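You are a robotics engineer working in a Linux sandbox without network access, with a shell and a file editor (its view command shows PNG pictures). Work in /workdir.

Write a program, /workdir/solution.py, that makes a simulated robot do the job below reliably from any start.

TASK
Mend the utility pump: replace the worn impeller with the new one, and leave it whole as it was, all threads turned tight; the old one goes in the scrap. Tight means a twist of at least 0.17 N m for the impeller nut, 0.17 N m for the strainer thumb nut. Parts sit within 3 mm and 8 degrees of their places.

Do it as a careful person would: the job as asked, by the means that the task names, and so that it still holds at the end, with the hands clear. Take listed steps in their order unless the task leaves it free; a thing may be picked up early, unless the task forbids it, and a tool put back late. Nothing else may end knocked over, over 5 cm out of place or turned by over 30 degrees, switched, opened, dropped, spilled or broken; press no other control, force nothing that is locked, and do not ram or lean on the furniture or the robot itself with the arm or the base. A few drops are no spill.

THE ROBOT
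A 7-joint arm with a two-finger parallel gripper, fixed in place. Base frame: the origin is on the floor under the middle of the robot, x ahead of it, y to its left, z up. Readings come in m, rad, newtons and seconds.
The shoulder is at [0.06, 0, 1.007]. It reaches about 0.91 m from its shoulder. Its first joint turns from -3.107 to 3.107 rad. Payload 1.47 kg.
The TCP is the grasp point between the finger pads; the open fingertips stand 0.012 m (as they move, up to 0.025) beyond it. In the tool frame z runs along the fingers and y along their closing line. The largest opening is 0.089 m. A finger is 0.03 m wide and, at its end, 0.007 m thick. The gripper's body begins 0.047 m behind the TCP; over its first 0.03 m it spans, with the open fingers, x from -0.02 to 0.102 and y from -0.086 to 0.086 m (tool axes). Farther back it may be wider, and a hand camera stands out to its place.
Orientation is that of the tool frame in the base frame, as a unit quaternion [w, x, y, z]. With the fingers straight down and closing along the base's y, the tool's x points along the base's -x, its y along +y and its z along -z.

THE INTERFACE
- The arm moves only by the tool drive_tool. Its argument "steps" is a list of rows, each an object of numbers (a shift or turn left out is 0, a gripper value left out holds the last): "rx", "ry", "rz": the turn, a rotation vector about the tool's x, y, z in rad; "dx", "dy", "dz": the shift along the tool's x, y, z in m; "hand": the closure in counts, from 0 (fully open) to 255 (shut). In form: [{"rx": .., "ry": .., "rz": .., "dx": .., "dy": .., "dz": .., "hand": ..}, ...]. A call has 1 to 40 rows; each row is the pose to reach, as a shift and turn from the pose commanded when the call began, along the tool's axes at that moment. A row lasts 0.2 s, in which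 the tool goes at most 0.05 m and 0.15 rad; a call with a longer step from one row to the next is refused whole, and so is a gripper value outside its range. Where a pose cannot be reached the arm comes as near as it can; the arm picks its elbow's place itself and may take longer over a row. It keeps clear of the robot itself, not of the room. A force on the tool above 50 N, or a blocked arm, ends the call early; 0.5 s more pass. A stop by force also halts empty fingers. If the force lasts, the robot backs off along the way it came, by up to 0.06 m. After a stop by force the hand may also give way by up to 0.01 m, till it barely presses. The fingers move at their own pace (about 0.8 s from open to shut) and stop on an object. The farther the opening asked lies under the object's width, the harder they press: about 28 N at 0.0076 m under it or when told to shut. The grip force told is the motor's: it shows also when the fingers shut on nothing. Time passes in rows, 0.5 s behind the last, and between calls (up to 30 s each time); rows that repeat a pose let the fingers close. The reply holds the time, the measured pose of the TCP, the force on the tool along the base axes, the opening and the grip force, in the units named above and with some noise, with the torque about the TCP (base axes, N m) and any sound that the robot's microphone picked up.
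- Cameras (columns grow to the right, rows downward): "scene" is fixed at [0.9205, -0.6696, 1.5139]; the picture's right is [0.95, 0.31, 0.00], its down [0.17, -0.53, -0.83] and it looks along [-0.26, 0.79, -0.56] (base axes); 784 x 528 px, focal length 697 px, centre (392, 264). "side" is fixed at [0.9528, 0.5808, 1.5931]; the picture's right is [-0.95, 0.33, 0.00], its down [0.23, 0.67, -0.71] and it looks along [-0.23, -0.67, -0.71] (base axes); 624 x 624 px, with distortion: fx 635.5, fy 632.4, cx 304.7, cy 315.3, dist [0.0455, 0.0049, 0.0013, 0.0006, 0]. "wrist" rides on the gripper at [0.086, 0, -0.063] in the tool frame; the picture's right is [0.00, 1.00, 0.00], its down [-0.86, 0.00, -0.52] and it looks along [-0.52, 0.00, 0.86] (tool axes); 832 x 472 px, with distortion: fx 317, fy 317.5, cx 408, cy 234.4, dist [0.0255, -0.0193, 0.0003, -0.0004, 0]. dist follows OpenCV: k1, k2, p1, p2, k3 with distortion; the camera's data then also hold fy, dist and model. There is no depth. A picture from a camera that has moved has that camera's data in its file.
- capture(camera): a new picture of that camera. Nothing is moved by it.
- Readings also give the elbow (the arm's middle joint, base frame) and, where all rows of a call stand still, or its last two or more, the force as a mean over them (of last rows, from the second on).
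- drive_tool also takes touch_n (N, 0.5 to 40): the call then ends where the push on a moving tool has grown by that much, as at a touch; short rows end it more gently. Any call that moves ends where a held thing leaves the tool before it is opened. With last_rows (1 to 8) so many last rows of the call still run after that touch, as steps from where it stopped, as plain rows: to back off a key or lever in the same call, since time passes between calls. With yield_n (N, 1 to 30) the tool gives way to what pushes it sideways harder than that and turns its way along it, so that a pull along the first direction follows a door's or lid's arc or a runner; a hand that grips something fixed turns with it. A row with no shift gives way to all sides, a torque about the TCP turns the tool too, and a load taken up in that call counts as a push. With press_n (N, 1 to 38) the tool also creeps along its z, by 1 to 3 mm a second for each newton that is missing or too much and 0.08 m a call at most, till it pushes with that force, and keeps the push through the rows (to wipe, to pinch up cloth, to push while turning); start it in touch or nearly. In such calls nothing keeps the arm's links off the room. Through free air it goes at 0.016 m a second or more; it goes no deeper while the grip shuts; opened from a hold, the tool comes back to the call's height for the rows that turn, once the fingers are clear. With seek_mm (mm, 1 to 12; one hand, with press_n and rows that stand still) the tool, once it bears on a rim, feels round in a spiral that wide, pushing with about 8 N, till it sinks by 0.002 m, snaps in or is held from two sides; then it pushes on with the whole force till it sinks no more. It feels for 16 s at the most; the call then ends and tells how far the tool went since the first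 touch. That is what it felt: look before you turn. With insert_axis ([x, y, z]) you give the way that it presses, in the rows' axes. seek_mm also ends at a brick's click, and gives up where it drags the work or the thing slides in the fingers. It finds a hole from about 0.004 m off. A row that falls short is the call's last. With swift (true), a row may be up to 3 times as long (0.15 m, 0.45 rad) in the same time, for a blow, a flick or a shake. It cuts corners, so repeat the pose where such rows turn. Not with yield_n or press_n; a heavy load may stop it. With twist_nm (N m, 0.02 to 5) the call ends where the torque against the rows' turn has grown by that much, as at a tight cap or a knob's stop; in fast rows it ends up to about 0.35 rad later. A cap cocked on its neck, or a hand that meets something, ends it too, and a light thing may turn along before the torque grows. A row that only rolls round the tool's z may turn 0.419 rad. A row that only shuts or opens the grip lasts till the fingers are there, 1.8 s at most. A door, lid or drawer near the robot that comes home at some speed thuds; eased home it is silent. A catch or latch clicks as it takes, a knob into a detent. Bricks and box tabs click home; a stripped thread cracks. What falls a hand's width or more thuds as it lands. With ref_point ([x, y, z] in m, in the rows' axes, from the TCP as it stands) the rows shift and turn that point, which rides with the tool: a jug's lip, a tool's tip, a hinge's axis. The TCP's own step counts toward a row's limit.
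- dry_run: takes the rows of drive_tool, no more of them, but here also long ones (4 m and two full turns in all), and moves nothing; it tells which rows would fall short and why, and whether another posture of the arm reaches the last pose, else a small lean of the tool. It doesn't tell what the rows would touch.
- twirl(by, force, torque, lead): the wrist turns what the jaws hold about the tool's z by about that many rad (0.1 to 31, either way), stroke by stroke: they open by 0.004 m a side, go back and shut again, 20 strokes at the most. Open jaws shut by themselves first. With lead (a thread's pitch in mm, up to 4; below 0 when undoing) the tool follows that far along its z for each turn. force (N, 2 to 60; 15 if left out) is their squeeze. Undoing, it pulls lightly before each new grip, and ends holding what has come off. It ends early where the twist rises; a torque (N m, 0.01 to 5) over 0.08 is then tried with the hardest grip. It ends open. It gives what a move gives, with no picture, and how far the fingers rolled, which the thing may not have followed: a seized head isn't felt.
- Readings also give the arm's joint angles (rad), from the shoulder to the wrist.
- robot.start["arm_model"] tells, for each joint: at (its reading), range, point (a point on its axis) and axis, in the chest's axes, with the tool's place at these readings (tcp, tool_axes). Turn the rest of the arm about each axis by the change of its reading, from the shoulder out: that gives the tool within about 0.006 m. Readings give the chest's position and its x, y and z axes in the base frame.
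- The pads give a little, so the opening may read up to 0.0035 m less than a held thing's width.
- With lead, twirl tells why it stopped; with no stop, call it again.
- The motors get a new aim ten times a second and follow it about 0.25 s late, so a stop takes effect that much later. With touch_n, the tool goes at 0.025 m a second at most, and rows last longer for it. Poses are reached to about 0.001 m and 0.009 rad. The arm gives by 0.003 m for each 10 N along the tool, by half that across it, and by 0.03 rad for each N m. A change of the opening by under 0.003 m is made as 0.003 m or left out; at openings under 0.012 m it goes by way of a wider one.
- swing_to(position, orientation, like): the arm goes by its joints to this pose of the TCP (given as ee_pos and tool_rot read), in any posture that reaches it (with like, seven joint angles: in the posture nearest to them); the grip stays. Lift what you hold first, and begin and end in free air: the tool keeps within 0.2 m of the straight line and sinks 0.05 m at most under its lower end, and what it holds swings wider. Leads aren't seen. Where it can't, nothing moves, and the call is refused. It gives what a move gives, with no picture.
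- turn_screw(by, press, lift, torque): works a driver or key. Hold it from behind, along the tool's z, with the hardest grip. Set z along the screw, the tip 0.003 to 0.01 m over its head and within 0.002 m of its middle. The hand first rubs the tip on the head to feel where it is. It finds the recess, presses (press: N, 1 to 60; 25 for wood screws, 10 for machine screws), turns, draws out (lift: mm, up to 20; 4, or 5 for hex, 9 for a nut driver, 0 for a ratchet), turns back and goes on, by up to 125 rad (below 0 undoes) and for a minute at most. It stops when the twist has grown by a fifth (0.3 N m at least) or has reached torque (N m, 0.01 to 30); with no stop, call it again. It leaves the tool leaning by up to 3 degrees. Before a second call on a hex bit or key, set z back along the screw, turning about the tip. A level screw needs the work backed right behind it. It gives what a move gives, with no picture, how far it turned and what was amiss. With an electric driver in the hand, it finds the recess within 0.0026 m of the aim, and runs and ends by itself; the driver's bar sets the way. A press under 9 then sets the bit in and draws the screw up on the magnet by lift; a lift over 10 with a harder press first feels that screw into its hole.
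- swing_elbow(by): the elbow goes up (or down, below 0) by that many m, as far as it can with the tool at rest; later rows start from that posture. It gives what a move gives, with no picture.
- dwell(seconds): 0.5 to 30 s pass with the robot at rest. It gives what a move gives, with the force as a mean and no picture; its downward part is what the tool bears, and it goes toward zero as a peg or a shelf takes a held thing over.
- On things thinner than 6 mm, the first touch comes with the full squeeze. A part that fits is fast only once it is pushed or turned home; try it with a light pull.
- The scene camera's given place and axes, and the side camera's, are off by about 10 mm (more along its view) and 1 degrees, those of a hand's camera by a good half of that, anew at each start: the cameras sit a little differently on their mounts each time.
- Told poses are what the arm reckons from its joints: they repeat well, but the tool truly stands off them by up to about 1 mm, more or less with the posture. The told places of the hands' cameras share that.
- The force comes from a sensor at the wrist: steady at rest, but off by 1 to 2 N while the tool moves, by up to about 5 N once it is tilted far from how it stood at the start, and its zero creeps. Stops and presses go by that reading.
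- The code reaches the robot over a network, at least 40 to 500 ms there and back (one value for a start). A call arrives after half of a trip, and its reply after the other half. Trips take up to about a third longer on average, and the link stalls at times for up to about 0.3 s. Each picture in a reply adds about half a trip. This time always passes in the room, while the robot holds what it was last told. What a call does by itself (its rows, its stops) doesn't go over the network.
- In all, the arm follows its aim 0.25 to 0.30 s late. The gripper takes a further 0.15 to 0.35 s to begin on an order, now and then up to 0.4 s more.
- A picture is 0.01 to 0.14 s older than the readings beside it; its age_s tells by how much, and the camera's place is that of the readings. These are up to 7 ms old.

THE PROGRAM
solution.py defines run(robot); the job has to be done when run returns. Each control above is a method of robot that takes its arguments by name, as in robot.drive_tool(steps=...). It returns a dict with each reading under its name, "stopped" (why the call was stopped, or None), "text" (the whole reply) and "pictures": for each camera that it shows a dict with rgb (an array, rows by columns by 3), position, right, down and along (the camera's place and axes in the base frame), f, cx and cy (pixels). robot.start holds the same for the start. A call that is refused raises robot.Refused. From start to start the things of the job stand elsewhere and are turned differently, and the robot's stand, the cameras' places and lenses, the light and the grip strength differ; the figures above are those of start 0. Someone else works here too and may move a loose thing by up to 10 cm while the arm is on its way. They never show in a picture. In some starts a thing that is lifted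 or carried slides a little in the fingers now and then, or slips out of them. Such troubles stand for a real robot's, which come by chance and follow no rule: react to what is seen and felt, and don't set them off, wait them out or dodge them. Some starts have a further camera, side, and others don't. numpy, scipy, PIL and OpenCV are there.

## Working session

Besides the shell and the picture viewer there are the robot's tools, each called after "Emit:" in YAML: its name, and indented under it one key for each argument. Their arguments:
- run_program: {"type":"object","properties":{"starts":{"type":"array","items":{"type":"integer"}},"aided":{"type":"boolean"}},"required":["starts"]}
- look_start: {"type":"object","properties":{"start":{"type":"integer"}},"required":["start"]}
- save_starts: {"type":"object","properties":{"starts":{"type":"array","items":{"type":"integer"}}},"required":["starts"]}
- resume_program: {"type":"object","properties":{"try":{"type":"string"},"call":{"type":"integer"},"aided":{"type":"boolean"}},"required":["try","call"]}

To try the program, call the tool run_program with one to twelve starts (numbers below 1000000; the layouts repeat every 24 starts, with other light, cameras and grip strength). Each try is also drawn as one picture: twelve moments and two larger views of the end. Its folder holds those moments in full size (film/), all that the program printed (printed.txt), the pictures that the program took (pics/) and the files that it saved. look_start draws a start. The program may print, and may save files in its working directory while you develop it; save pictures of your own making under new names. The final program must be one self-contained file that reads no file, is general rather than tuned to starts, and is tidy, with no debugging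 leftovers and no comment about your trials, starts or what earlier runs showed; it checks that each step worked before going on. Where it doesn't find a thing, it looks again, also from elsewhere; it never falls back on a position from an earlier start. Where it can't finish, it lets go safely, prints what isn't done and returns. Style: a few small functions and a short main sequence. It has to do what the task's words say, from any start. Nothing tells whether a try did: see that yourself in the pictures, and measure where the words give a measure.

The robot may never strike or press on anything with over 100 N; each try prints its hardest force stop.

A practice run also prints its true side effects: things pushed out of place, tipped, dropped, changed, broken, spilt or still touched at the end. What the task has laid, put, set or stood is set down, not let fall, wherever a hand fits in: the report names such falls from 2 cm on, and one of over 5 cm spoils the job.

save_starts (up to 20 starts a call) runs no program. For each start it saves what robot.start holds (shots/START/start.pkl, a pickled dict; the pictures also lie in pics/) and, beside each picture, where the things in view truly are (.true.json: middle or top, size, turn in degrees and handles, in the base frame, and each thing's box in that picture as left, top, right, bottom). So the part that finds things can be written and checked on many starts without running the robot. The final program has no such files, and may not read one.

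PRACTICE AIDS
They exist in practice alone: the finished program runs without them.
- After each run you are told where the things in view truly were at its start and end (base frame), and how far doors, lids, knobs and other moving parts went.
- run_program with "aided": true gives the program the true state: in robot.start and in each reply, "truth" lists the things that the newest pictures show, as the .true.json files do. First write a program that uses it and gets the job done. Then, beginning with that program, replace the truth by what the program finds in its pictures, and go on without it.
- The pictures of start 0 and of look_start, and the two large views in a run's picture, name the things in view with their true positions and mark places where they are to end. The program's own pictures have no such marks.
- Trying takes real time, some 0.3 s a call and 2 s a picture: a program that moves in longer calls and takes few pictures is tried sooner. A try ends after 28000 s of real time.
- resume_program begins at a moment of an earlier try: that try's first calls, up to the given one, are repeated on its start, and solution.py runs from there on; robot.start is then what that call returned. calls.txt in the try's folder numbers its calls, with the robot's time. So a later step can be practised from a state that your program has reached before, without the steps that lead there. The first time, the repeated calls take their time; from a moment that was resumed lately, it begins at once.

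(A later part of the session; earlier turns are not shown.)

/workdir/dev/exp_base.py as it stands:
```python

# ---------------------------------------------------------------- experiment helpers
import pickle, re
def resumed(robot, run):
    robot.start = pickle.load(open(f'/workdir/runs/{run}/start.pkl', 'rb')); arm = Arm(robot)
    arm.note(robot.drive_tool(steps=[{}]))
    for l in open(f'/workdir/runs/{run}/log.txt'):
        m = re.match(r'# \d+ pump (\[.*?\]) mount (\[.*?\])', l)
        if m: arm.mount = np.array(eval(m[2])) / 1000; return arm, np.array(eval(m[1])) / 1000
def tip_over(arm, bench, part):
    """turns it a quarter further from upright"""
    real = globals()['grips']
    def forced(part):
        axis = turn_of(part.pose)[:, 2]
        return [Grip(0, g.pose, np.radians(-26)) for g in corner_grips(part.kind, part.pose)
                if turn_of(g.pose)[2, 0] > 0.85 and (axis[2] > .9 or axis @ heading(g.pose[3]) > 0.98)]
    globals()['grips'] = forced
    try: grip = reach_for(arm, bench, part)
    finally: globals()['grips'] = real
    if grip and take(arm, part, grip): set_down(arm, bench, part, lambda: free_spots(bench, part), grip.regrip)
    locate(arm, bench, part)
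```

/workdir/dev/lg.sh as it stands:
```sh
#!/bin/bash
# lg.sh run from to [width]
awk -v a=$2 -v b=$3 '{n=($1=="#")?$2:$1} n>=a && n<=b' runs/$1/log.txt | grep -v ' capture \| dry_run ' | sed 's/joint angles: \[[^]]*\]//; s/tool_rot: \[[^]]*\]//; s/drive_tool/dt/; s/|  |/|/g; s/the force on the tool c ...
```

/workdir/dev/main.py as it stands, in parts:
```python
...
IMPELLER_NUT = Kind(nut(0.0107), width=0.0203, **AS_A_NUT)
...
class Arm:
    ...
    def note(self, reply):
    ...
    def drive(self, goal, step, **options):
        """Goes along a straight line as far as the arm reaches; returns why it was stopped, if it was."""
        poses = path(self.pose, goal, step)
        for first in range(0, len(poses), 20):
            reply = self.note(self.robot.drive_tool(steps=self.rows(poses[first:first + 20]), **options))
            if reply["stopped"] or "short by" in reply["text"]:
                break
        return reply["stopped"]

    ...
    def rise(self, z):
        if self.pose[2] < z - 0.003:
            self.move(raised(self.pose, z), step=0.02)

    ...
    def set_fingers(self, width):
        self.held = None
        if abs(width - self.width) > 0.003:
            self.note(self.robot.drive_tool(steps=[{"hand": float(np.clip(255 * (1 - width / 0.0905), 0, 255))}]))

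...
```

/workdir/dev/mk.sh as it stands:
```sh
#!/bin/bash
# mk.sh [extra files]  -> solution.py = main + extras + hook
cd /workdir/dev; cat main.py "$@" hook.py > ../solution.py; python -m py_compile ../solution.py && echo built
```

```bash
cd /workdir; for x in "70 199 206" "60 182 189" "62 215 222" "69 186 193"; do set -- $x; echo == $1; awk -v a=$2 -v b=$3 '{n=($1=="#")?$2:$1} n>=a && n<=b' runs/037_start$1/log.txt | grep -v ' capture \| dry_run ' | sed 's/joint angles: \[[^]]*\]//; s/drive_tool/dt/; s/grip_//g; s/ee_pos: //; s/<handle//' | cut -c1-520; done
```

```text
== 70
199 dt [impeller nut] drive<move<travel<insert<fit  :: t: 996.0 | [0.5241, 0.3537, 0.9768] | tool_rot: [0.003, 0.924, 0.382, -0.002] | force: [-0.5, 0.7, 0.1] | torque: [-0.1, -0.11, 0.02] | width: 0.0204 | force: 27.7 | 
# 200 held [-0.4, -0.2, 0.0, 0.0, -1.3, 2.0] agr 0.59 
201 dt [impeller nut] drive<move<insert<fit  :: t: 998.1 | [0.523, 0.3548, 0.9779] | tool_rot: [-0.004, 0.924, 0.383, 0.002] | force: [-0.2, 0.8, 0.3] | torque: [-0.12, -0.05, 0.0] | width: 0.0204 | force: 27.4 | 
202 dt [impeller nut] drive<feel<insert<fit {'touch_n': 3.5} :: t: 1002.1 | [0.5228, 0.3537, 0.9129] | tool_rot: [0.0, 0.924, 0.383, 0.001] | force: [-1.0, 0.9, -3.1] | torque: [-0.03, -0.01, 0.03] | width: 0.0204 | force: 27.7 |  | stopped in row 2: the force on the tool changed by as much as was asked
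203 dt [impeller nut] set_fingers<fit  :: t: 1004.0 | [0.5239, 0.3532, 0.9153] | tool_rot: [0.002, 0.924, 0.383, -0.002] | force: [-0.3, 0.9, 0.6] | torque: [-0.12, -0.06, 0.0] | width: 0.0372 | force: 0.2 | 
204 dt [impeller nut] drive<move<tighten<fit  :: t: 1005.3 | [0.5233, 0.3541, 0.9132] | tool_rot: [0.001, 0.924, 0.383, 0.002] | force: [-0.1, 0.8, 0.6] | torque: [-0.12, -0.04, 0.0] | width: 0.0376 | force: 0.0 | 
205 twirl [impeller nut] twirl<tighten<fit {'by': 31, 'lead': 1.0, 'force': 30, 'torque': 0.25} :: t: 1049.2 | [0.5229, 0.3538, 0.911] | tool_rot: [0.001, 0.979, 0.204, 0.002] | force: [-0.1, 1.0, 0.4] | torque: [-0.13, -0.03, -0.01] | width: 0.0112 | force: 0.0 |  | fingers rolled: 3.037 | strokes: 5 | stopped: it turns too hard, or the strokes slip, at about 0.20 N m
# 205 tighten FALSE impeller nut
206 dt [impeller nut] drive<move<rise<travel<look_at  :: t: 1051.2 | [0.5226, 0.3538, 0.98] | tool_rot: [0.0, 0.979, 0.204, 0.003] | force: [-0.3, 0.9, 0.5] | torque: [-0.12, -0.06, 0.02] | width: 0.0112 | force: 0.1 | 
== 60
# 182 held [-0.6, -0.6, 0.0, 0.0, -2.3, 2.4] agr 0.58 
183 dt [impeller nut] drive<move<insert<fit  :: t: 863.6 | [0.5595, 0.2476, 0.9777] | tool_rot: [0.0, 0.924, 0.383, 0.0] | force: [0.1, -0.1, -1.2] | torque: [0.02, 0.02, 0.0] | width: 0.0205 | force: 27.8 | 
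184 dt [impeller nut] drive<feel<insert<fit {'touch_n': 3.5} :: t: 867.2 | [0.559, 0.2479, 0.9122] | tool_rot: [-0.001, 0.924, 0.383, 0.0] | force: [-0.3, -0.7, -5.0] | torque: [0.03, -0.06, 0.02] | width: 0.0205 | force: 28.1 |  | stopped in row 2: the force on the tool changed by as much as was asked
185 dt [impeller nut] set_fingers<fit  :: t: 868.5 | [0.5591, 0.2485, 0.915] | tool_rot: [-0.001, 0.924, 0.384, -0.002] | force: [0.0, -0.1, -0.7] | torque: [0.03, 0.01, 0.0] | width: 0.0372 | force: 0.1 | 
186 dt [impeller nut] drive<move<tighten<fit  :: t: 869.3 | [0.5584, 0.2472, 0.9131] | tool_rot: [0.0, 0.924, 0.384, 0.003] | force: [-0.2, 0.1, -0.9] | torque: [-0.01, -0.02, 0.0] | width: 0.0372 | force: 0.0 | 
187 twirl [impeller nut] twirl<tighten<fit {'by': 31, 'lead': 1.0, 'force': 30, 'torque': 0.25} :: t: 934.1 | [0.5587, 0.2478, 0.9106] | tool_rot: [0.002, -0.382, 0.924, -0.001] | force: [-0.1, -0.2, -0.4] | torque: [0.04, 0.0, -0.01] | width: 0.0317 | force: 0.0 |  | fingers rolled: 18.85 | strokes: 7
188 twirl [impeller nut] twirl<tighten<fit {'by': 31, 'lead': 1.0, 'force': 30, 'torque': 0.25} :: t: 995.7 | [0.5585, 0.2477, 0.9078] | tool_rot: [-0.006, -0.379, 0.925, -0.001] | force: [-0.4, -0.1, -0.8] | torque: [0.05, -0.04, -0.01] | width: 0.0317 | force: 0.1 |  | fingers rolled: 15.708 | strokes: 6
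189 twirl [impeller nut] twirl<tighten<fit {'by': 31, 'lead': 1.0, 'force': 30, 'torque': 0.25} :: t: 1029.1 | [0.5585, 0.2477, 0.9078] | tool_rot: [0.001, 0.965, 0.261, -0.003] | force: [-0.1, -0.2, -0.9] | torque: [0.06, 0.0, -0.01] | width: 0.0317 | force: 0.2 |  | fingers rolled: 3.194 | strokes: 4 | stopped: the twist at the wrist rose to the torque asked for
== 62
# 215 held [-1.0, -0.6, 0.0, 0.0, -2.8, 11.0] agr 0.63 
216 dt [impeller nut] drive<move<insert<fit  :: t: 943.9 | [0.4883, 0.3898, 0.9771] | tool_rot: [0.0, 0.924, 0.384, 0.0] | force: [0.2, -0.7, -0.2] | torque: [0.09, 0.02, -0.05] | width: 0.0203 | force: 27.9 | 
217 dt [impeller nut] drive<feel<insert<fit {'touch_n': 3.5} :: t: 947.7 | [0.488, 0.3891, 0.9113] | tool_rot: [0.0, 0.922, 0.388, -0.001] | force: [-0.8, -0.6, -3.5] | torque: [0.06, 0.04, -0.07] | width: 0.0203 | force: 28.0 |  | stopped in row 2: the force on the tool changed by as much as was asked
218 dt [impeller nut] set_fingers<fit  :: t: 949.1 | [0.4887, 0.3896, 0.9139] | tool_rot: [-0.001, 0.922, 0.387, 0.002] | force: [0.3, -0.4, 0.0] | torque: [0.04, 0.04, -0.05] | width: 0.0371 | force: 0.0 | 
219 dt [impeller nut] drive<move<tighten<fit  :: t: 950.2 | [0.4878, 0.3895, 0.912] | tool_rot: [-0.001, 0.922, 0.387, 0.002] | force: [0.2, -0.6, 0.1] | torque: [0.07, 0.02, -0.05] | width: 0.0371 | force: 0.1 | 
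220 twirl [impeller nut] twirl<tighten<fit {'by': 31, 'lead': 1.0, 'force': 30, 'torque': 0.25} :: t: 1014.7 | [0.4879, 0.3889, 0.9082] | tool_rot: [0.001, -0.537, 0.843, 0.004] | force: [0.4, -0.6, 0.0] | torque: [0.09, 0.07, -0.07] | width: 0.0311 | force: 0.1 |  | fingers rolled: 18.5 | strokes: 7
221 twirl [impeller nut] twirl<tighten<fit {'by': 31, 'lead': 1.0, 'force': 30, 'torque': 0.25} :: t: 1075.9 | [0.4878, 0.3896, 0.9051] | tool_rot: [0.003, -0.531, 0.847, -0.001] | force: [0.7, -0.6, 0.1] | torque: [0.08, 0.11, -0.06] | width: 0.0311 | force: 0.1 |  | fingers rolled: 15.708 | strokes: 6
222 twirl [impeller nut] twirl<tighten<fit {'by': 31, 'lead': 1.0, 'force': 30, 'torque': 0.25} :: t: 1110.3 | [0.4876, 0.3882, 0.9043] | tool_rot: [0.0, 0.783, 0.623, -0.001] | force: [0.6, -0.7, -0.2] | torque: [0.09, 0.11, -0.08] | width: 0.0311 | force: 0.1 |  | fingers rolled: 3.857 | strokes: 4 | stopped: the twist at the wrist rose to the torque asked for
== 69
# 186 held [-0.6, -1.0, 0.0, 0.0, -2.8, 3.6] agr 0.44 
187 dt [impeller nut] drive<move<insert<fit  :: t: 879.8 | [0.5596, 0.2496, 0.9778] | tool_rot: [-0.002, 0.923, 0.385, 0.001] | force: [-0.2, -0.3, -0.3] | torque: [0.06, -0.03, 0.0] | width: 0.0204 | force: 24.0 | 
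188 dt [impeller nut] drive<feel<insert<fit {'touch_n': 3.5} :: t: 883.4 | [0.5588, 0.249, 0.9117] | tool_rot: [-0.002, 0.923, 0.384, 0.001] | force: [0.0, -0.3, 0.3] | torque: [0.01, 0.0, -0.01] | width: 0.0204 | force: 23.2 |  | stopped in row 2: the force on the tool changed by as much as was asked
189 dt [impeller nut] set_fingers<fit  :: t: 884.9 | [0.5588, 0.249, 0.9116] | tool_rot: [-0.002, 0.923, 0.384, 0.001] | force: [0.1, -0.1, -0.4] | torque: [0.02, 0.01, 0.0] | width: 0.0372 | force: 0.1 | 
190 dt [impeller nut] drive<move<tighten<fit  :: t: 885.8 | [0.5589, 0.2492, 0.9126] | tool_rot: [0.002, 0.923, 0.385, -0.004] | force: [0.1, -0.3, -0.1] | torque: [0.04, 0.0, -0.01] | width: 0.0372 | force: 0.1 | 
191 twirl [impeller nut] twirl<tighten<fit {'by': 31, 'lead': 1.0, 'force': 30, 'torque': 0.25} :: t: 949.8 | [0.5593, 0.2493, 0.9088] | tool_rot: [-0.007, -0.464, 0.886, 0.007] | force: [0.1, -0.1, -0.1] | torque: [0.02, 0.01, 0.0] | width: 0.0316 | force: 0.2 |  | fingers rolled: 18.675 | strokes: 7
192 twirl [impeller nut] twirl<tighten<fit {'by': 31, 'lead': 1.0, 'force': 30, 'torque': 0.25} :: t: 1012.9 | [0.5585, 0.2483, 0.9053] | tool_rot: [0.002, -0.383, 0.924, 0.005] | force: [0.1, -0.2, 0.1] | torque: [0.04, 0.01, 0.0] | width: 0.0312 | force: 0.0 |  | fingers rolled: 15.882 | strokes: 6
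193 twirl [impeller nut] twirl<tighten<fit {'by': 31, 'lead': 1.0, 'force': 30, 'torque': 0.25} :: t: 1038.6 | [0.5582, 0.2493, 0.9047] | tool_rot: [-0.002, 0.724, -0.69, -0.002] | force: [0.1, -0.3, 0.2] | torque: [0.04, 0.0, 0.0] | width: 0.0316 | force: 0.1 |  | fingers rolled: 2.548 | strokes: 3 | stopped: the twist at the wrist rose to the torque asked for
```

```bash
cd /workdir; ls runs/037_start70 | head -30; ls runs/037_start70/film; python - <<'E'
import cv2,numpy as np
ims=[cv2.imread(f'runs/037_start70/p{n:03d}.png') for n in (195,200,208,210)]
ims=[cv2.resize(i[40:400,250:570],None,fx=1.6,fy=1.6,interpolation=cv2.INTER_CUBIC) for i in ims]
cv2.imwrite('/tmp/a.png',np.vstack([np.hstack(ims[:2]),np.hstack(ims[2:])]))
E
```

```text
calls.txt
film
film.png
log.txt
meta.pkl
p001.png
p002.png
p005.png
p007.png
p009.png
p011.png
p013.png
p015.png
p017.png
p019.png
p027.png
p029.png
p031.png
p033.png
p035.png
p038.png
p041.png
p043.png
p060.png
p076.png
p090.png
p104.png
p118.png
p135.png
p143.png
00_0s.png
01_21s.png
02_47s.png
03_87s.png
04_187s.png
05_407s.png
06_587s.png
07_838s.png
08_1049s.png
09_1372s.png
10_1698s.png
11_2017s.png
```

View /tmp/a.png

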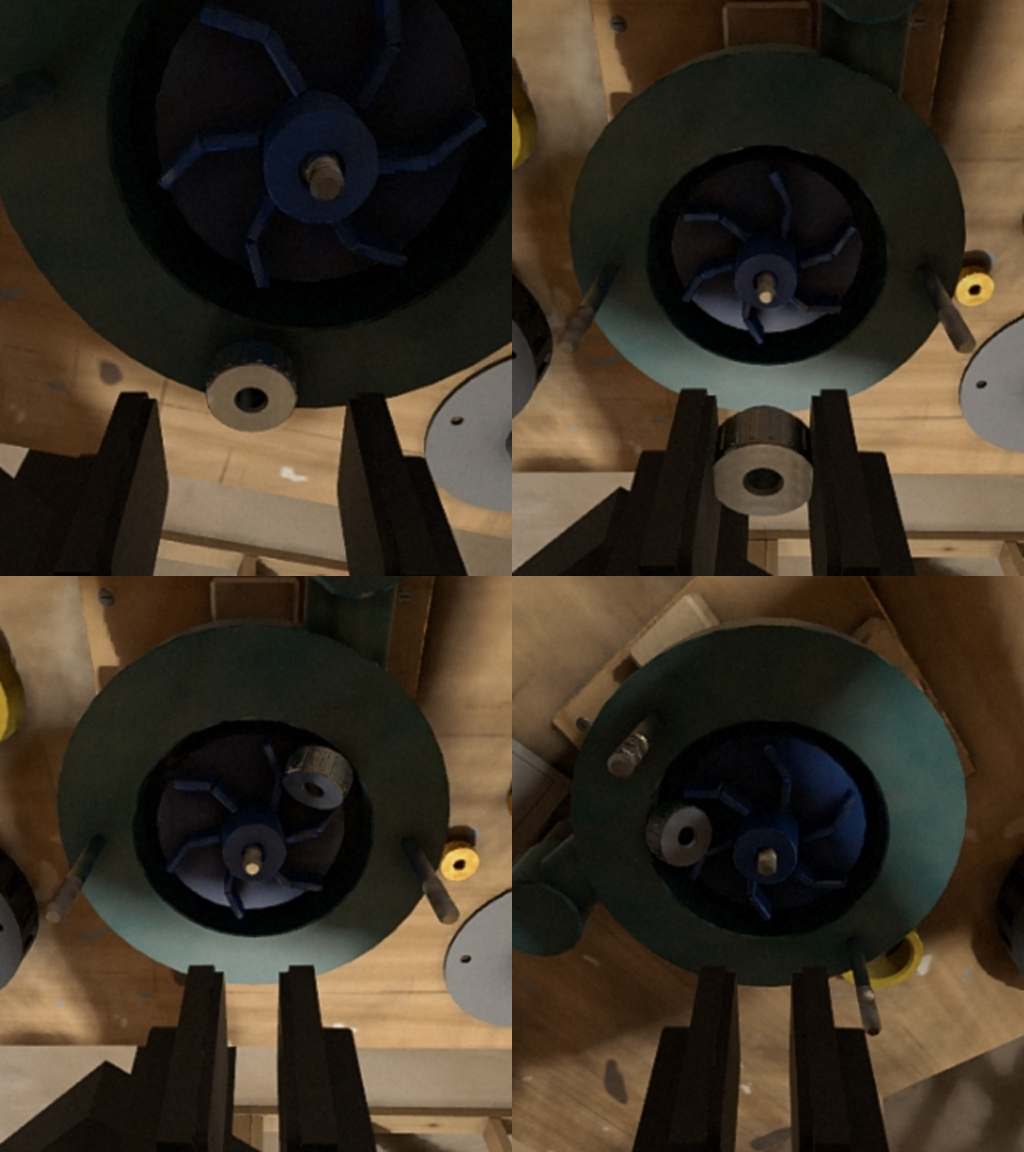

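```bash
cd /workdir; sed -n '196,208p' runs/037_start70/calls.txt | cut -c1-250; ls runs/037_start70 | grep -v '^p[0-9]'; cat > dev/exp3.py <<'E'

def show(tag):
    r = SPY.capture(camera='wrist')
    for t in r.get('truth') or []:
        if t['name'] == 'impeller nut': print(tag, SPY.n, np.round(np.array(t['centre']) * 1000, 1), t.get('tilt'), t.get('yaw'), 'hand', SPY.last['ee_pos'], SPY.last['wrist_force'], SPY.last['grip_width'])
def run(robot):
    arm, pump = resumed(robot, '037_start70')
    show('held')
    arm.set_fingers(IMPELLER_NUT.opening)
    show('open')
    arm.robot.dwell(seconds=2)
    show('later')
    arm.rise(0.95)
    show('up')
E
cd dev; ./mk.sh exp_base.py exp3.py
```

```text
196 990.2 s drive_tool
197 992.2 s drive_tool
198 994.3 s drive_tool
199 996.0 s drive_tool
200 996.5 s capture
201 998.1 s drive_tool
202 1002.1 s drive_tool
203 1004.0 s drive_tool
204 1005.3 s drive_tool
205 1049.2 s twirl
206 1051.2 s drive_tool
207 1052.8 s drive_tool
208 1053.4 s capture
calls.txt
film
film.png
log.txt
meta.pkl
pics
printed.txt
solution.py
start.pkl
built
```

Emit:
resume_program:
  try: "037_start70"
  call: 202
  aided: true

```text
start 70: the program ran to its end; ended at 1013 s after 8 calls; force stops 0; side effects: none; picture: runs/038_start70/film.png
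truly, at the start (base frame, m): new impeller middle [0.486, 0.211, 0.753], turned -120.0 degrees; suction plate middle [0.523, 0.354, 0.881], turned -45.0 degrees; strainer foot middle [0.523, 0.354, 0.897], turned -45.0 degrees; strainer thumb nut middle [0.484, 0.393, 0.912], turned -45.0 degrees; strainer thumb nut middle [0.563, 0.314, 0.912], turned -45.0 degrees; scrap top [0.728, 0.177, 0.744], turned -45.0 degrees
truly, at the end (base frame, m): new impeller middle [0.523, 0.353, 0.868], turned -168.0 degrees; suction plate middle [0.559, 0.092, 0.751], turned -45.0 degrees; inlet filter sleeve middle [0.432, 0.484, 0.752], turned -15.0 degrees; strainer foot middle [0.287, 0.432, 0.763], turned -45.0 degrees; impeller nut middle [0.504, 0.327, 0.869], turned 13.0 degrees; strainer thumb nut middle [0.614, 0.212, 0.747], turned -45.0 degrees; strainer thumb nut middle [0.562, 0.21, 0.747], turned 75.0 degrees; worn impeller middle [0.729, 0.177, 0.757], turned 90.0 degrees; scrap top [0.728, 0.177, 0.744], turned -45.0 degrees; scrap tray middle [0.728, 0.177, 0.752], turned -45.0 degrees; pump leaflet middle [0.863, 0.352, 0.873], turned -34.0 degrees
held 2 [524. 354. 895.] 0 -45.0 hand [0.5236, 0.3539, 0.9152] [-0.5, 0.8, 0.3] 0.0204
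open 4 [504. 327. 869.] 134 13.0 hand [0.5239, 0.3534, 0.9152] [-0.1, 0.4, 0.5] 0.0372
later 6 [504. 327. 869.] 134 13.0 hand [0.5239, 0.3534, 0.9152] [-0.2, 0.8, 0.7] 0.0372
up 8 [504. 327. 869.] 134 13.0 hand [0.5236, 0.3532, 0.9505] [0.0, 0.9, 0.4] 0.0372

real 13 s, cpu 1 s
```

```bash
cd /workdir; cat > dev/exp3.py <<'E'

def show(tag, rep=None):
    r = SPY.capture(camera='wrist')
    for t in r.get('truth') or []:
        if t['name'] == 'impeller nut': print(tag, SPY.n, np.round(np.array(t['centre']) * 1000, 1), t.get('tilt'), t.get('yaw'), 'hand', SPY.last['ee_pos'], SPY.last['wrist_force'], SPY.last['grip_width'], 't', SPY.last['t'], rep and rep['stopped'])
def run(robot):
    arm, pump = resumed(robot, '037_start70')
    show('held')
    show('press', arm.note(robot.drive_tool(steps=[{}] * 3, press_n=4)))
    show('seek', arm.note(robot.drive_tool(steps=[{}] * 3, press_n=8, seek_mm=3)))
    show('seek', arm.note(robot.drive_tool(steps=[{}] * 3, press_n=8, seek_mm=3)))
    show('turn', arm.note(robot.drive_tool(steps=[{}, {'rz': .4}, {'rz': .8}, {'rz': .8}], press_n=4)))
    for k in range(4):
        show('pull', arm.note(robot.drive_tool(steps=[{'dz': -0.001}] * 3)))
    arm.set_fingers(IMPELLER_NUT.opening)
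    show('open')
E
cd dev; ./mk.sh exp_base.py exp3.py
```

```text
built
```

Emit:
resume_program:
  try: "037_start70"
  call: 202
  aided: true

```text
start 70: the program ran to its end; ended at 1042 s after 20 calls; force stops 0; side effects: none; picture: runs/039_start70/film.png
truly, at the start (base frame, m): new impeller middle [0.486, 0.211, 0.753], turned -120.0 degrees; suction plate middle [0.523, 0.354, 0.881], turned -45.0 degrees; strainer foot middle [0.523, 0.354, 0.897], turned -45.0 degrees; strainer thumb nut middle [0.484, 0.393, 0.912], turned -45.0 degrees; strainer thumb nut middle [0.563, 0.314, 0.912], turned -45.0 degrees; scrap top [0.728, 0.177, 0.744], turned -45.0 degrees
truly, at the end (base frame, m): new impeller middle [0.523, 0.354, 0.867], turned -164.0 degrees; suction plate middle [0.559, 0.092, 0.751], turned -45.0 degrees; inlet filter sleeve middle [0.432, 0.484, 0.752], turned -15.0 degrees; strainer foot middle [0.287, 0.432, 0.763], turned -45.0 degrees; impeller nut middle [0.523, 0.354, 0.893], turned -91.0 degrees; strainer thumb nut middle [0.614, 0.212, 0.747], turned -45.0 degrees; strainer thumb nut middle [0.562, 0.21, 0.747], turned 75.0 degrees; worn impeller middle [0.729, 0.177, 0.757], turned 90.0 degrees; scrap top [0.728, 0.177, 0.744], turned -45.0 degrees; scrap tray middle [0.728, 0.177, 0.752], turned -45.0 degrees; pump leaflet middle [0.863, 0.352, 0.873], turned -34.0 degrees
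held 2 [524. 354. 895.] 0 -45.0 hand [0.5236, 0.3539, 0.9152] [-0.5, 0.8, 0.3] 0.0204 t 1003.4 None
press 4 [524. 354. 895.] 0 -45.0 hand [0.5236, 0.3538, 0.9152] [-2.4, 0.8, 3.6] 0.0204 t 1005.9 None
seek 6 [523. 353. 893.] 1 -45.0 hand [0.5223, 0.3533, 0.9123] [0.2, 1.6, 1.4] 0.0204 t 1014.5 stopped in row 3: it sank and bears again, or is held from two sides; the commanded pose is now the measured one
seek 8 [523. 354. 893.] 0 -45.0 hand [0.5226, 0.3539, 0.9121] [0.0, 0.8, 0.7] 0.0204 t 1025.5 stopped in row 3: it sank and bears again, or is held from two sides; the commanded pose is now the measured one
turn 10 [523. 354. 893.] 0 -91.0 hand [0.5226, 0.3538, 0.9119] [-2.8, -1.6, 4.5] 0.0204 t 1028.2 None
pull 12 [523. 354. 893.] 0 -91.0 hand [0.5225, 0.3538, 0.9119] [-1.8, -1.2, 3.3] 0.0204 t 1030.8 None
pull 14 [523. 354. 893.] 0 -91.0 hand [0.5225, 0.3538, 0.9119] [-2.0, -1.1, 1.7] 0.0204 t 1033.2 None
pull 16 [523. 354. 893.] 0 -91.0 hand [0.5225, 0.3538, 0.9119] [-2.1, -0.7, -0.5] 0.0204 t 1035.7 None
pull 18 [523. 354. 893.] 0 -91.0 hand [0.5225, 0.3538, 0.9119] [-1.9, -0.7, -2.8] 0.0204 t 1038.2 None
open 20 [523. 354. 893.] 0 -91.0 hand [0.5225, 0.3538, 0.9119] [-0.1, 1.0, 0.6] 0.0372 t 1041.3 None
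5 seek ; 7 seek 
real 65 s, cpu 1 s
```

```bash
cd /workdir; for r in runs/036_* runs/037_*; do grep -h -A1 'seek<insert' $r/log.txt | sed 's/tool_rot: \[[^]]*\]//; s/joint angles: \[[^]]*\]//; s/torque: \[[^]]*\]//' | awk -v r=$(basename $r) '{print r, $0}' | sed 's/drive_tool//; s/<fit<handle//; s/{.*} :: //; s/grip_.*stopped/stopped/; s/; the commanded.*//' | cut -c1-200; done | grep -v '\-\-$' | grep -v set_fingers | head -80
```

```text
036_start48 186  [impeller nut] seek<insert t: 885.4 | ee_pos: [0.6288, 0.2469, 0.9114] |  | force: [-1.0, -0.8, 1.0] |  | stopped in row 3: it sank and bears again, or is held from two sides
036_start48 231  [filter sleeve] seek<insert t: 1105.0 | ee_pos: [0.6308, 0.248, 0.8997] |  | force: [-0.6, -0.4, 1.3] |  | stopped in row 3: it sank and bears again, or is held from two sides
036_start48 296  [left thumb nut] seek<insert t: 1354.1 | ee_pos: [0.5895, 0.2871, 0.9362] |  | force: [-0.4, -0.2, 1.6] |  | stopped in row 3: it sank and bears again, or is held from two sides
036_start49 254  [strainer foot] seek<insert t: 1220.3 | ee_pos: [0.5197, -0.2183, 0.9311] |  | force: [3.3, -6.3, 4.1] |  | grip_width: 0.014 | grip_force: 28.0 |  | the tool went since the first tou
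036_start49 301  [left thumb nut] seek<insert t: 1454.3 | ee_pos: [0.5202, -0.1635, 0.937] |  | force: [-0.5, -0.2, 1.0] |  | stopped in row 3: it sank and bears again, or is held from two sides
036_start50 322  [right thumb nut] seek<insert t: 1228.5 | ee_pos: [0.4701, -0.1757, 0.9359] |  | force: [-0.1, 1.4, -0.7] |  | stopped in row 3: it sank and bears again, or is held from two sides
036_start50 348  [left thumb nut] seek<insert t: 1421.2 | ee_pos: [0.4693, -0.0638, 0.9362] |  | force: [-0.3, 1.3, 0.1] |  | stopped in row 3: it sank and bears again, or is held from two sides
036_start52 188  [impeller nut] seek<insert t: 942.7 | ee_pos: [0.5586, 0.3186, 0.9098] |  | force: [0.3, 0.3, 1.0] |  | stopped in row 3: it sank and bears again, or is held from two sides
036_start54 270  [right thumb nut] seek<insert t: 1193.5 | ee_pos: [0.4691, -0.1765, 0.9361] |  | force: [-0.1, 0.9, 0.2] |  | stopped in row 3: it sank and bears again, or is held from two sides
036_start54 295  [left thumb nut] seek<insert t: 1386.0 | ee_pos: [0.4702, -0.0645, 0.9367] |  | force: [0.2, 1.5, 1.2] |  | stopped in row 3: it sank and bears again, or is held from two sides
036_start55 314  [left thumb nut] seek<insert t: 1378.8 | ee_pos: [0.5211, -0.0148, 0.9364] |  | force: [-1.2, -0.1, 0.9] |  | stopped in row 3: it sank and bears again, or is held from two sides
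036_start56 194  [impeller nut] seek<insert t: 842.7 | ee_pos: [0.4527, 0.3532, 0.9115] |  | force: [0.4, -1.0, 0.8] |  | stopped in row 3: it sank and bears again, or is held from two sides
036_start56 280  [right thumb nut] seek<insert t: 1114.8 | ee_pos: [0.4922, 0.3135, 0.9364] |  | force: [-0.1, 0.0, 1.3] |  | stopped in row 3: it sank and bears again, or is held from two sides
036_start56 305  [left thumb nut] seek<insert t: 1305.5 | ee_pos: [0.4128, 0.3925, 0.9362] |  | force: [-0.6, -0.1, 0.5] |  | stopped in row 3: it sank and bears again, or is held from two sides
036_start57 308  [left thumb nut] seek<insert t: 1464.5 | ee_pos: [0.4484, 0.3579, 0.9367] |  | force: [-1.0, 1.0, 1.3] |  | stopped in row 3: it sank and bears again, or is held from two sides
036_start58 247  [filter sleeve] seek<insert t: 1156.3 | ee_pos: [0.5941, 0.2814, 0.8957] |  | force: [2.3, 2.4, 7.1] |  | grip_width: 0.0569 | grip_force: 16.7 |  | the tool went since the first touc
036_start59 172  [new impeller] seek<insert t: 856.2 | ee_pos: [0.4866, 0.389, 0.8949] |  | force: [0.3, -1.0, 0.4] |  | stopped in row 3: it sank and bears again, or is held from two sides
036_start59 300  [left thumb nut] seek<insert t: 1353.0 | ee_pos: [0.4472, 0.4297, 0.9361] |  | force: [7.3, -1.8, 6.8] |  | grip_width: 0.022 | grip_force: 27.7 |  | the tool went since the first tou
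037_start60 451  [left thumb nut] seek<insert t: 1555.0 | ee_pos: [0.5188, 0.2871, 0.9354] |  | force: [-5.1, -3.8, 13.0] |  | grip_width: 0.022 | grip_force: 27.8 |  | the tool went since the first t
037_start61 288  [right thumb nut] seek<insert t: 1243.6 | ee_pos: [0.47, -0.1761, 0.9377] |  | force: [1.3, 0.4, 0.0] |  | stopped in row 3: it sank and bears again, or is held from two sides
037_start61 313  [left thumb nut] seek<insert t: 1456.9 | ee_pos: [0.47, -0.0639, 0.937] |  | force: [1.1, 0.5, -1.1] |  | stopped in row 3: it sank and bears again, or is held from two sides
037_start64 322  [left thumb nut] seek<insert t: 1423.4 | ee_pos: [0.1139, 0.5195, 0.936] |  | force: [0.7, 1.1, 0.0] |  | stopped in row 3: it sank and bears again, or is held from two sides
037_start65 228  [filter sleeve] seek<insert t: 1084.8 | ee_pos: [0.4716, -0.2178, 0.8971] |  | force: [-2.2, -2.2, 8.4] |  | grip_width: 0.057 | grip_force: 24.8 |  | the tool went since the first to
037_start65 272  [right thumb nut] seek<insert t: 1144.5 | ee_pos: [0.4698, -0.2757, 0.9367] |  | force: [-0.6, -0.9, 0.5] |  | stopped in row 3: it sank and bears again, or is held from two sides
037_start66 317  [left thumb nut] seek<insert t: 1377.1 | ee_pos: [0.1142, 0.5196, 0.9359] |  | force: [0.1, -0.4, -0.2] |  | stopped in row 3: it sank and bears again, or is held from two sides
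037_start67 187  [impeller nut] seek<insert t: 884.9 | ee_pos: [0.4882, 0.3186, 0.9113] |  | force: [-0.3, 0.2, 0.4] |  | stopped in row 3: it sank and bears again, or is held from two sides
037_start67 273  [right thumb nut] seek<insert t: 1166.8 | ee_pos: [0.5273, 0.2783, 0.9363] |  | force: [0.1, 0.0, 0.5] |  | stopped in row 3: it sank and bears again, or is held from two sides
037_start67 298  [left thumb nut] seek<insert t: 1362.7 | ee_pos: [0.4485, 0.3582, 0.9363] |  | force: [-0.4, -0.5, 0.7] |  | stopped in row 3: it sank and bears again, or is held from two sides
037_start68 199  [impeller nut] seek<insert t: 871.1 | ee_pos: [0.4877, 0.3182, 0.911] |  | force: [0.9, -0.7, 0.4] |  | stopped in row 3: it sank and bears again, or is held from two sides
037_start68 316  [right thumb nut] seek<insert t: 1189.0 | ee_pos: [0.5269, 0.2781, 0.9362] |  | force: [1.3, 0.0, 0.5] |  | stopped in row 3: it sank and bears again, or is held from two sides
037_start68 342  [left thumb nut] seek<insert t: 1390.6 | ee_pos: [0.4475, 0.3574, 0.936] |  | force: [0.7, -1.0, 0.0] |  | stopped in row 3: it sank and bears again, or is held from two sides
037_start69 253  [strainer foot] seek<insert t: 1142.2 | ee_pos: [0.5582, 0.2502, 0.9313] |  | force: [0.5, -0.7, 0.6] |  | stopped in row 3: it sank and bears again, or is held from two sides
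037_start69 274  [right thumb nut] seek<insert t: 1185.0 | ee_pos: [0.598, 0.209, 0.9357] |  | force: [11.3, 3.2, -0.3] |  | grip_width: 0.022 | grip_force: 24.2 |  | the tool went since the first tou
037_start71 295  [left thumb nut] seek<insert t: 1434.2 | ee_pos: [0.5203, -0.0642, 0.9374] |  | force: [0.9, 0.2, 0.0] |  | stopped in row 3: it sank and bears again, or is held from two sidesgrep: warning: stray \ before -
```

```bash
cd /workdir; grep -n 'strainer foot' runs/037_start62/log.txt | grep '^[0-9]*:#' | cut -c1-200; dev/lg.sh 037_start62 262 316 200 | grep -v 'look_at'
```

```text
118:# 107 choose strainer foot cost 0.00 crowd 5.82 [487.5, 389.1, 931.1] y45 t0@-90 regrip None
125:# 113 choose strainer foot cost 0.00 crowd 0.00 [250.0, 469.9, 797.4] y45 t0@-90 regrip None
319:# 268 choose strainer foot cost 0.00 crowd 0.00 [249.3, 469.9, 797.1] y45 t0@-90 regrip None
345:# 290 inspect strainer foot 0.70 at [245.7, 463.9, 739.1] -> [245.6, 463.6, 739.1] y-41 t0@-90 :: 0.68 [245.7, 463.5, 739.1] y-41 t0@-90 / 0.75 [245.6, 463.6, 739.7] y-41 t0@-90 
348:# 292 choose strainer foot cost 0.09 crowd 0.00 [245.6, 463.6, 797.1] y229 t0@-90 regrip None
262 dt [filter sleeve] set_fingers<fit  :: t: 1176.7 | [0.4875, 0.3886, 0.8989] | force: [0.6, -0.8, -0.5] |  width: 0.0731 | force: 0.1 | 
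263 dt [filter sleeve] move<rise<search<is_seen  :: t: 1178.6 | [0.487, 0.3889, 0.9842] | force: [0.5, -1.0, -0.3] |  width: 0.0731 | force: 0.0 | 
264 dt [filter sleeve] move<search<is_seen<fit  :: t: 1179.6 | [0.4884, 0.3891, 0.9844] | force: [0.1, -0.8, -0.5] |  width: 0.0731 | force: 0.1 | 
# 265 confirm ok at [487.5, 389.1, 873.1] y-45 t0@-90 :: 0.65 [488.1, 389.0, 873.1] y-45 t0@-90 / 0.25 [487.8, 392.5, 902.3] y-45 t89@-141 
# 267 confirm ok at [249.2, 469.7, 739.1] y-45 t0@-90 :: 0.75 [249.3, 469.9, 739.1] y-45 t0@-90 / 0.00 None 
# 268 choose strainer foot cost 0.00 crowd 0.00 [249.3, 469.9, 797.1] y45 t0@-90 regrip None
269 dt [strainer foot] set_fingers<reach_for  :: t: 1185.6 | [0.2494, 0.4698, 0.9778] | force: [0.3, -0.8, -0.3] |  width: 0.0311 | force: 0.0 | 
270 dt [strainer foot] move<travel<reach_for  :: t: 1187.0 | [0.2489, 0.471, 0.8671] | force: [0.4, -1.2, -0.2] |  width: 0.0311 | force: 0.1 | 
271 dt [strainer foot] feel<reach_for  :: t: 1188.1 | [0.2493, 0.4694, 0.8672] | force: [0.2, -1.0, -0.5] |  width: 0.0311 | force: 0.0 | 
# 272 confirm ok at [249.3, 469.9, 739.1] y-45 t0@-90 :: 0.78 [249.5, 470.0, 739.1] y-45 t0@-90 / 0.00 None 
273 dt [strainer foot] feel<reach_for  :: t: 1191.6 | [0.2499, 0.4696, 0.8222] | force: [0.2, -0.8, -0.7] |  width: 0.0311 | force: 0.0 | 
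# 274 confirm ok at [249.5, 470.0, 739.1] y-45 t0@-90 :: 0.75 [249.4, 469.9, 739.1] y-45 t0@-90 / 0.00 None 
275 dt [strainer foot] feel<reach_for  :: t: 1194.3 | [0.2493, 0.4689, 0.7967] | force: [0.1, -0.5, -0.4] |  width: 0.0311 | force: 0.2 | 
276 dt [strainer foot] set_fingers<take  :: t: 1195.9 | [0.2488, 0.47, 0.7971] | force: [0.1, -1.2, -0.4] |  width: 0.014 | force: 28.1 | 
277 dt [strainer foot] move<rise<travel<insert  :: t: 1198.5 | [0.2487, 0.4702, 0.9634] | force: [0.3, -0.7, 0.3] |  width: 0.0 | force: 21.5 | stopped in row 9: the held thing left the tool
278 dt [strainer foot] set_fingers  :: t: 1200.2 | [0.2485, 0.4701, 0.9633] | force: [0.2, -0.8, -0.2] |  width: 0.0318 | force: 0.1 | 
# 281 confirm NONE at [248.7, 470.2, 739.1] y-44 t0@-90 :: 0.78 [245.0, 463.4, 739.1] y-41 t0@-90 / 0.00 None 
282 dt [strainer foot] set_fingers<hunt<locate  :: t: 1205.2 | [0.2487, 0.4705, 0.9686] | force: [0.2, -0.9, -0.4] |  width: 0.0871 | force: 0.0 | 
# 290 inspect strainer foot 0.70 at [245.7, 463.9, 739.1] -> [245.6, 463.6, 739.1] y-41 t0@-90 :: 0.68 [245.7, 463.5, 739.1] y-41 t0@-90 / 0.75 [245.6, 463.6, 739.7] y-41 t0@-90 
# 292 choose strainer foot cost 0.09 crowd 0.00 [245.6, 463.6, 797.1] y229 t0@-90 regrip None
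293 dt [strainer foot] set_fingers<reach_for  :: t: 1228.7 | [0.2451, 0.4642, 0.8394] | force: [0.4, -0.7, -0.5] |  width: 0.0315 | force: 0.0 | 
294 dt [strainer foot] move<rise<travel<reach_for  :: t: 1230.0 | [0.2453, 0.463, 0.8671] | force: [0.0, -1.2, -0.5] |  width: 0.0315 | force: 0.1 | 
295 dt [strainer foot] move<travel<reach_for  :: t: 1231.1 | [0.2456, 0.4648, 0.867] | force: [0.2, -0.7, -0.7] |  width: 0.0315 | force: 0.1 | 
296 dt [strainer foot] feel<reach_for  :: t: 1232.1 | [0.2458, 0.4631, 0.8668] | force: [0.4, -1.0, -0.3] |  width: 0.0315 | force: 0.1 | 
# 297 confirm ok at [245.6, 463.6, 739.1] y-41 t0@-90 :: 0.64 [245.6, 464.0, 739.1] y-41 t0@-90 / 0.00 None 
298 dt [strainer foot] feel<reach_for  :: t: 1235.6 | [0.2446, 0.4643, 0.8221] | force: [0.1, -0.8, -0.8] |  width: 0.0315 | force: 0.0 | 
# 299 confirm ok at [245.6, 464.0, 739.1] y-41 t0@-90 :: 0.53 [245.5, 464.0, 739.1] y-41 t0@-90 / 0.00 None 
300 dt [strainer foot] feel<reach_for  :: t: 1238.4 | [0.2462, 0.4635, 0.7972] | force: [0.3, -0.7, -0.2] |  width: 0.0315 | force: 0.0 | 
301 dt [strainer foot] set_fingers<take  :: t: 1240.0 | [0.2463, 0.4635, 0.7975] | force: [0.2, -1.0, -0.3] |  width: 0.014 | force: 28.6 | 
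302 dt [strainer foot] move<rise<travel<insert  :: t: 1243.0 | [0.2455, 0.4634, 0.9888] | force: [0.1, -1.0, -1.9] |  width: 0.014 | force: 27.6 | 
303 dt [strainer foot] move<travel<insert<fit  :: t: 1247.8 | [0.4396, 0.4046, 0.9906] | force: [0.3, -0.6, -1.7] |  width: 0.014 | force: 28.1 | 
304 dt [strainer foot] move<travel<insert<fit  :: t: 1249.6 | [0.4876, 0.3891, 0.9891] | force: [0.0, -0.9, -1.8] |  width: 0.014 | force: 27.7 | 
# 305 held [0.3, 0.5, 0.0, 2.8, -1.3, 3.9] agr 0.69 
306 dt [strainer foot] move<insert<fit  :: t: 1251.4 | [0.4871, 0.3887, 0.9886] | force: [0.1, -0.6, -2.3] |  width: 0.014 | force: 28.2 | 
307 dt [strainer foot] feel<insert<fit  :: t: 1255.0 | [0.4882, 0.3882, 0.931] | force: [-0.1, -0.8, -0.6] |  width: 0.014 | force: 27.7 | stopped in row 2: touch
308 dt [strainer foot] set_fingers<fit  :: t: 1256.4 | [0.4883, 0.3881, 0.931] | force: [-0.1, -1.0, -0.8] |  width: 0.0311 | force: 0.1 | 
309 dt [strainer foot] move<rise<search<is_seen  :: t: 1257.8 | [0.4874, 0.388, 0.9846] | force: [0.2, -0.9, -0.6] |  width: 0.0311 | force: 0.1 | 
310 dt [strainer foot] move<search<is_seen<fit  :: t: 1258.9 | [0.4877, 0.3892, 0.9833] | force: [0.0, -0.8, -0.7] |  width: 0.0311 | force: 0.0 | 
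# 311 confirm ok at [487.5, 389.1, 873.1] y-45 t0@-90 :: 0.58 [488.4, 388.6, 873.1] y-44 t0@-90 / 0.00 None 
# 313 confirm ok at [456.2, 232.1, 739.1] y30 t0@-90 :: 0.57 [455.7, 232.3, 739.1] y30 t0@-90 / 0.52 [455.9, 231.7, 753.1] y30 t180@-90 
# 314 choose right thumb nut cost 0.00 crowd 0.00 [455.7, 232.3, 765.1] y120 t0@-90 regrip None
315 dt [right thumb nut] set_fingers<reach_for  :: t: 1265.9 | [0.4572, 0.232, 0.9772] | force: [0.4, -0.9, -0.5] |  width: 0.0392 | force: 0.0 | 
316 dt [right thumb nut] move<travel<reach_for  :: t: 1267.6 | [0.4544, 0.232, 0.835] | force: [0.0, -1.3, -0.5] |  width: 0.0392 | force: 0.0 | 
```

```bash
cd /workdir; awk '{n=($1=="#")?$2:$1} n>=288 && n<=293' runs/037_start62/log.txt | cut -c1-700; echo; grep -h 'seek<insert' runs/036_*/log.txt runs/037_*/log.txt | grep -v 'in row 3: it sank' | sed 's/tool_rot: \[[^]]*\]//; s/joint angles: \[[^]]*\]//; s/torque: \[[^]]*\]//' | cut -c1-500; echo;  grep -h 'seek<insert' runs/036_*/log.txt runs/037_*/log.txt | grep 'in row 3: it sank' | sed 's/.*joint angles: \[[^]]*\]//' | cut -c1-200 | sort | uniq -c | sort -rn | head
```

```text
288 capture [strainer foot] look<look_at<inspect<hunt<locate {'camera': 'wrist'} :: 
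289 drive_tool [strainer foot] drive<move<travel<look_at<inspect  :: t: 1221.3 | ee_pos: [0.2457, 0.464, 0.839] | tool_rot: [-0.002, -0.457, 0.889, -0.001] | force: [0.2, -0.8, -1.0] | torque: [0.13, 0.04, -0.06] | grip_width: 0.0871 | grip_force: 0.1 | joint angles: [0.316, 0.438, 0.932, 2.072, -0.466, 0.859, -2.573]
290 capture [strainer foot] look<look_at<inspect<hunt<locate {'camera': 'wrist'} :: 
# 290 inspect strainer foot 0.70 at [245.7, 463.9, 739.1] -> [245.6, 463.6, 739.1] y-41 t0@-90 :: 0.68 [245.7, 463.5, 739.1] y-41 t0@-90 / 0.75 [245.6, 463.6, 739.7] y-41 t0@-90 
291 dry_run [strainer foot] can_reach<choose<reach_for<handle  :: would fall short: row 7, 8, 9, 10 (row 7: joint 7 at its end (1 is at the shoulder); short by 0.001 m and 2.077 rad; another posture of the arm reaches the last pose)
292 dry_run [strainer foot] can_reach<choose<reach_for<handle  :: every row is in reach
# 292 choose strainer foot cost 0.09 crowd 0.00 [245.6, 463.6, 797.1] y229 t0@-90 regrip None
293 drive_tool [strainer foot] set_fingers<reach_for<handle  :: t: 1228.7 | ee_pos: [0.2451, 0.4642, 0.8394] | tool_rot: [-0.002, -0.456, 0.89, -0.002] | force: [0.4, -0.7, -0.5] | torque: [0.11, 0.08, -0.07] | grip_width: 0.0315 | grip_force: 0.0 | joint angles: [0.318, 0.438, 0.93, 2.072, -0.466, 0.859, -2.569]

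254 drive_tool [strainer foot] seek<insert<fit<handle {'press_n': 8, 'seek_mm': 3} :: t: 1220.3 | ee_pos: [0.5197, -0.2183, 0.9311] |  | force: [3.3, -6.3, 4.1] |  | grip_width: 0.014 | grip_force: 28.0 |  | the tool went since the first touch: [-0.0018, 0.0023, -0.0009]
247 drive_tool [filter sleeve] seek<insert<fit<handle {'press_n': 8, 'seek_mm': 3} :: t: 1156.3 | ee_pos: [0.5941, 0.2814, 0.8957] |  | force: [2.3, 2.4, 7.1] |  | grip_width: 0.0569 | grip_force: 16.7 |  | the tool went since the first touch: [-0.0007, -0.0024, -0.0042]
300 drive_tool [left thumb nut] seek<insert<fit<handle {'press_n': 8, 'seek_mm': 3} :: t: 1353.0 | ee_pos: [0.4472, 0.4297, 0.9361] |  | force: [7.3, -1.8, 6.8] |  | grip_width: 0.022 | grip_force: 27.7 |  | the tool went since the first touch: [-0.0005, -0.0003, -0.0009]
451 drive_tool [left thumb nut] seek<insert<fit<handle {'press_n': 8, 'seek_mm': 3} :: t: 1555.0 | ee_pos: [0.5188, 0.2871, 0.9354] |  | force: [-5.1, -3.8, 13.0] |  | grip_width: 0.022 | grip_force: 27.8 |  | the tool went since the first touch: [-0.0002, -0.0001, -0.0009]
228 drive_tool [filter sleeve] seek<insert<fit<handle {'press_n': 8, 'seek_mm': 3} :: t: 1084.8 | ee_pos: [0.4716, -0.2178, 0.8971] |  | force: [-2.2, -2.2, 8.4] |  | grip_width: 0.057 | grip_force: 24.8 |  | the tool went since the first touch: [0.0008, 0.0034, -0.0029]
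274 drive_tool [right thumb nut] seek<insert<fit<handle {'press_n': 8, 'seek_mm': 3} :: t: 1185.0 | ee_pos: [0.598, 0.209, 0.9357] |  | force: [11.3, 3.2, -0.3] |  | grip_width: 0.022 | grip_force: 24.2 |  | the tool went since the first touch: [-0.0004, -0.0001, -0.0007]

      1  | the tool went since the first touch: [0.0006, -0.0003, -0.0157] | stopped in row 3: it sank and bears again, or is held from two sides; the commanded pose is now the measured one
      1  | the tool went since the first touch: [0.0005, -0.0008, -0.0056] | stopped in row 3: it sank and bears again, or is held from two sides; the commanded pose is now the measured one
      1  | the tool went since the first touch: [0.0004, -0.0005, -0.0004] | stopped in row 3: it sank and bears again, or is held from two sides; the commanded pose is now the measured one
      1  | the tool went since the first touch: [0.0, -0.0004, -0.0029] | stopped in row 3: it sank and bears again, or is held from two sides; the commanded pose is now the measured one
      1  | the tool went since the first touch: [0.0, -0.0004, -0.0005] | stopped in row 3: it sank and bears again, or is held from two sides; the commanded pose is now the measured one
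      1  | the tool went since the first touch: [-0.0025, -0.0024, -0.0042] | stopped in row 3: it sank and bears again, or is held from two sides; the commanded pose is now the measured one
      1  | the tool went since the first touch: [-0.0017, -0.0004, -0.0067] | stopped in row 3: it sank and bears again, or is held from two sides; the commanded pose is now the measured one
      1  | the tool went since the first touch: [-0.0016, -0.0013, -0.007] | stopped in row 3: it sank and bears again, or is held from two sides; the commanded pose is now the measured one
      1  | the tool went since the first touch: [-0.0015, 0.0007, -0.0061] | stopped in row 3: it sank and bears again, or is held from two sides; the commanded pose is now the measured one
      1  | the tool went since the first touch: [-0.0013, 0.0019, -0.0005] | stopped in row 3: it sank and bears again, or is held from two sides; the commanded pose is now the measured one
```

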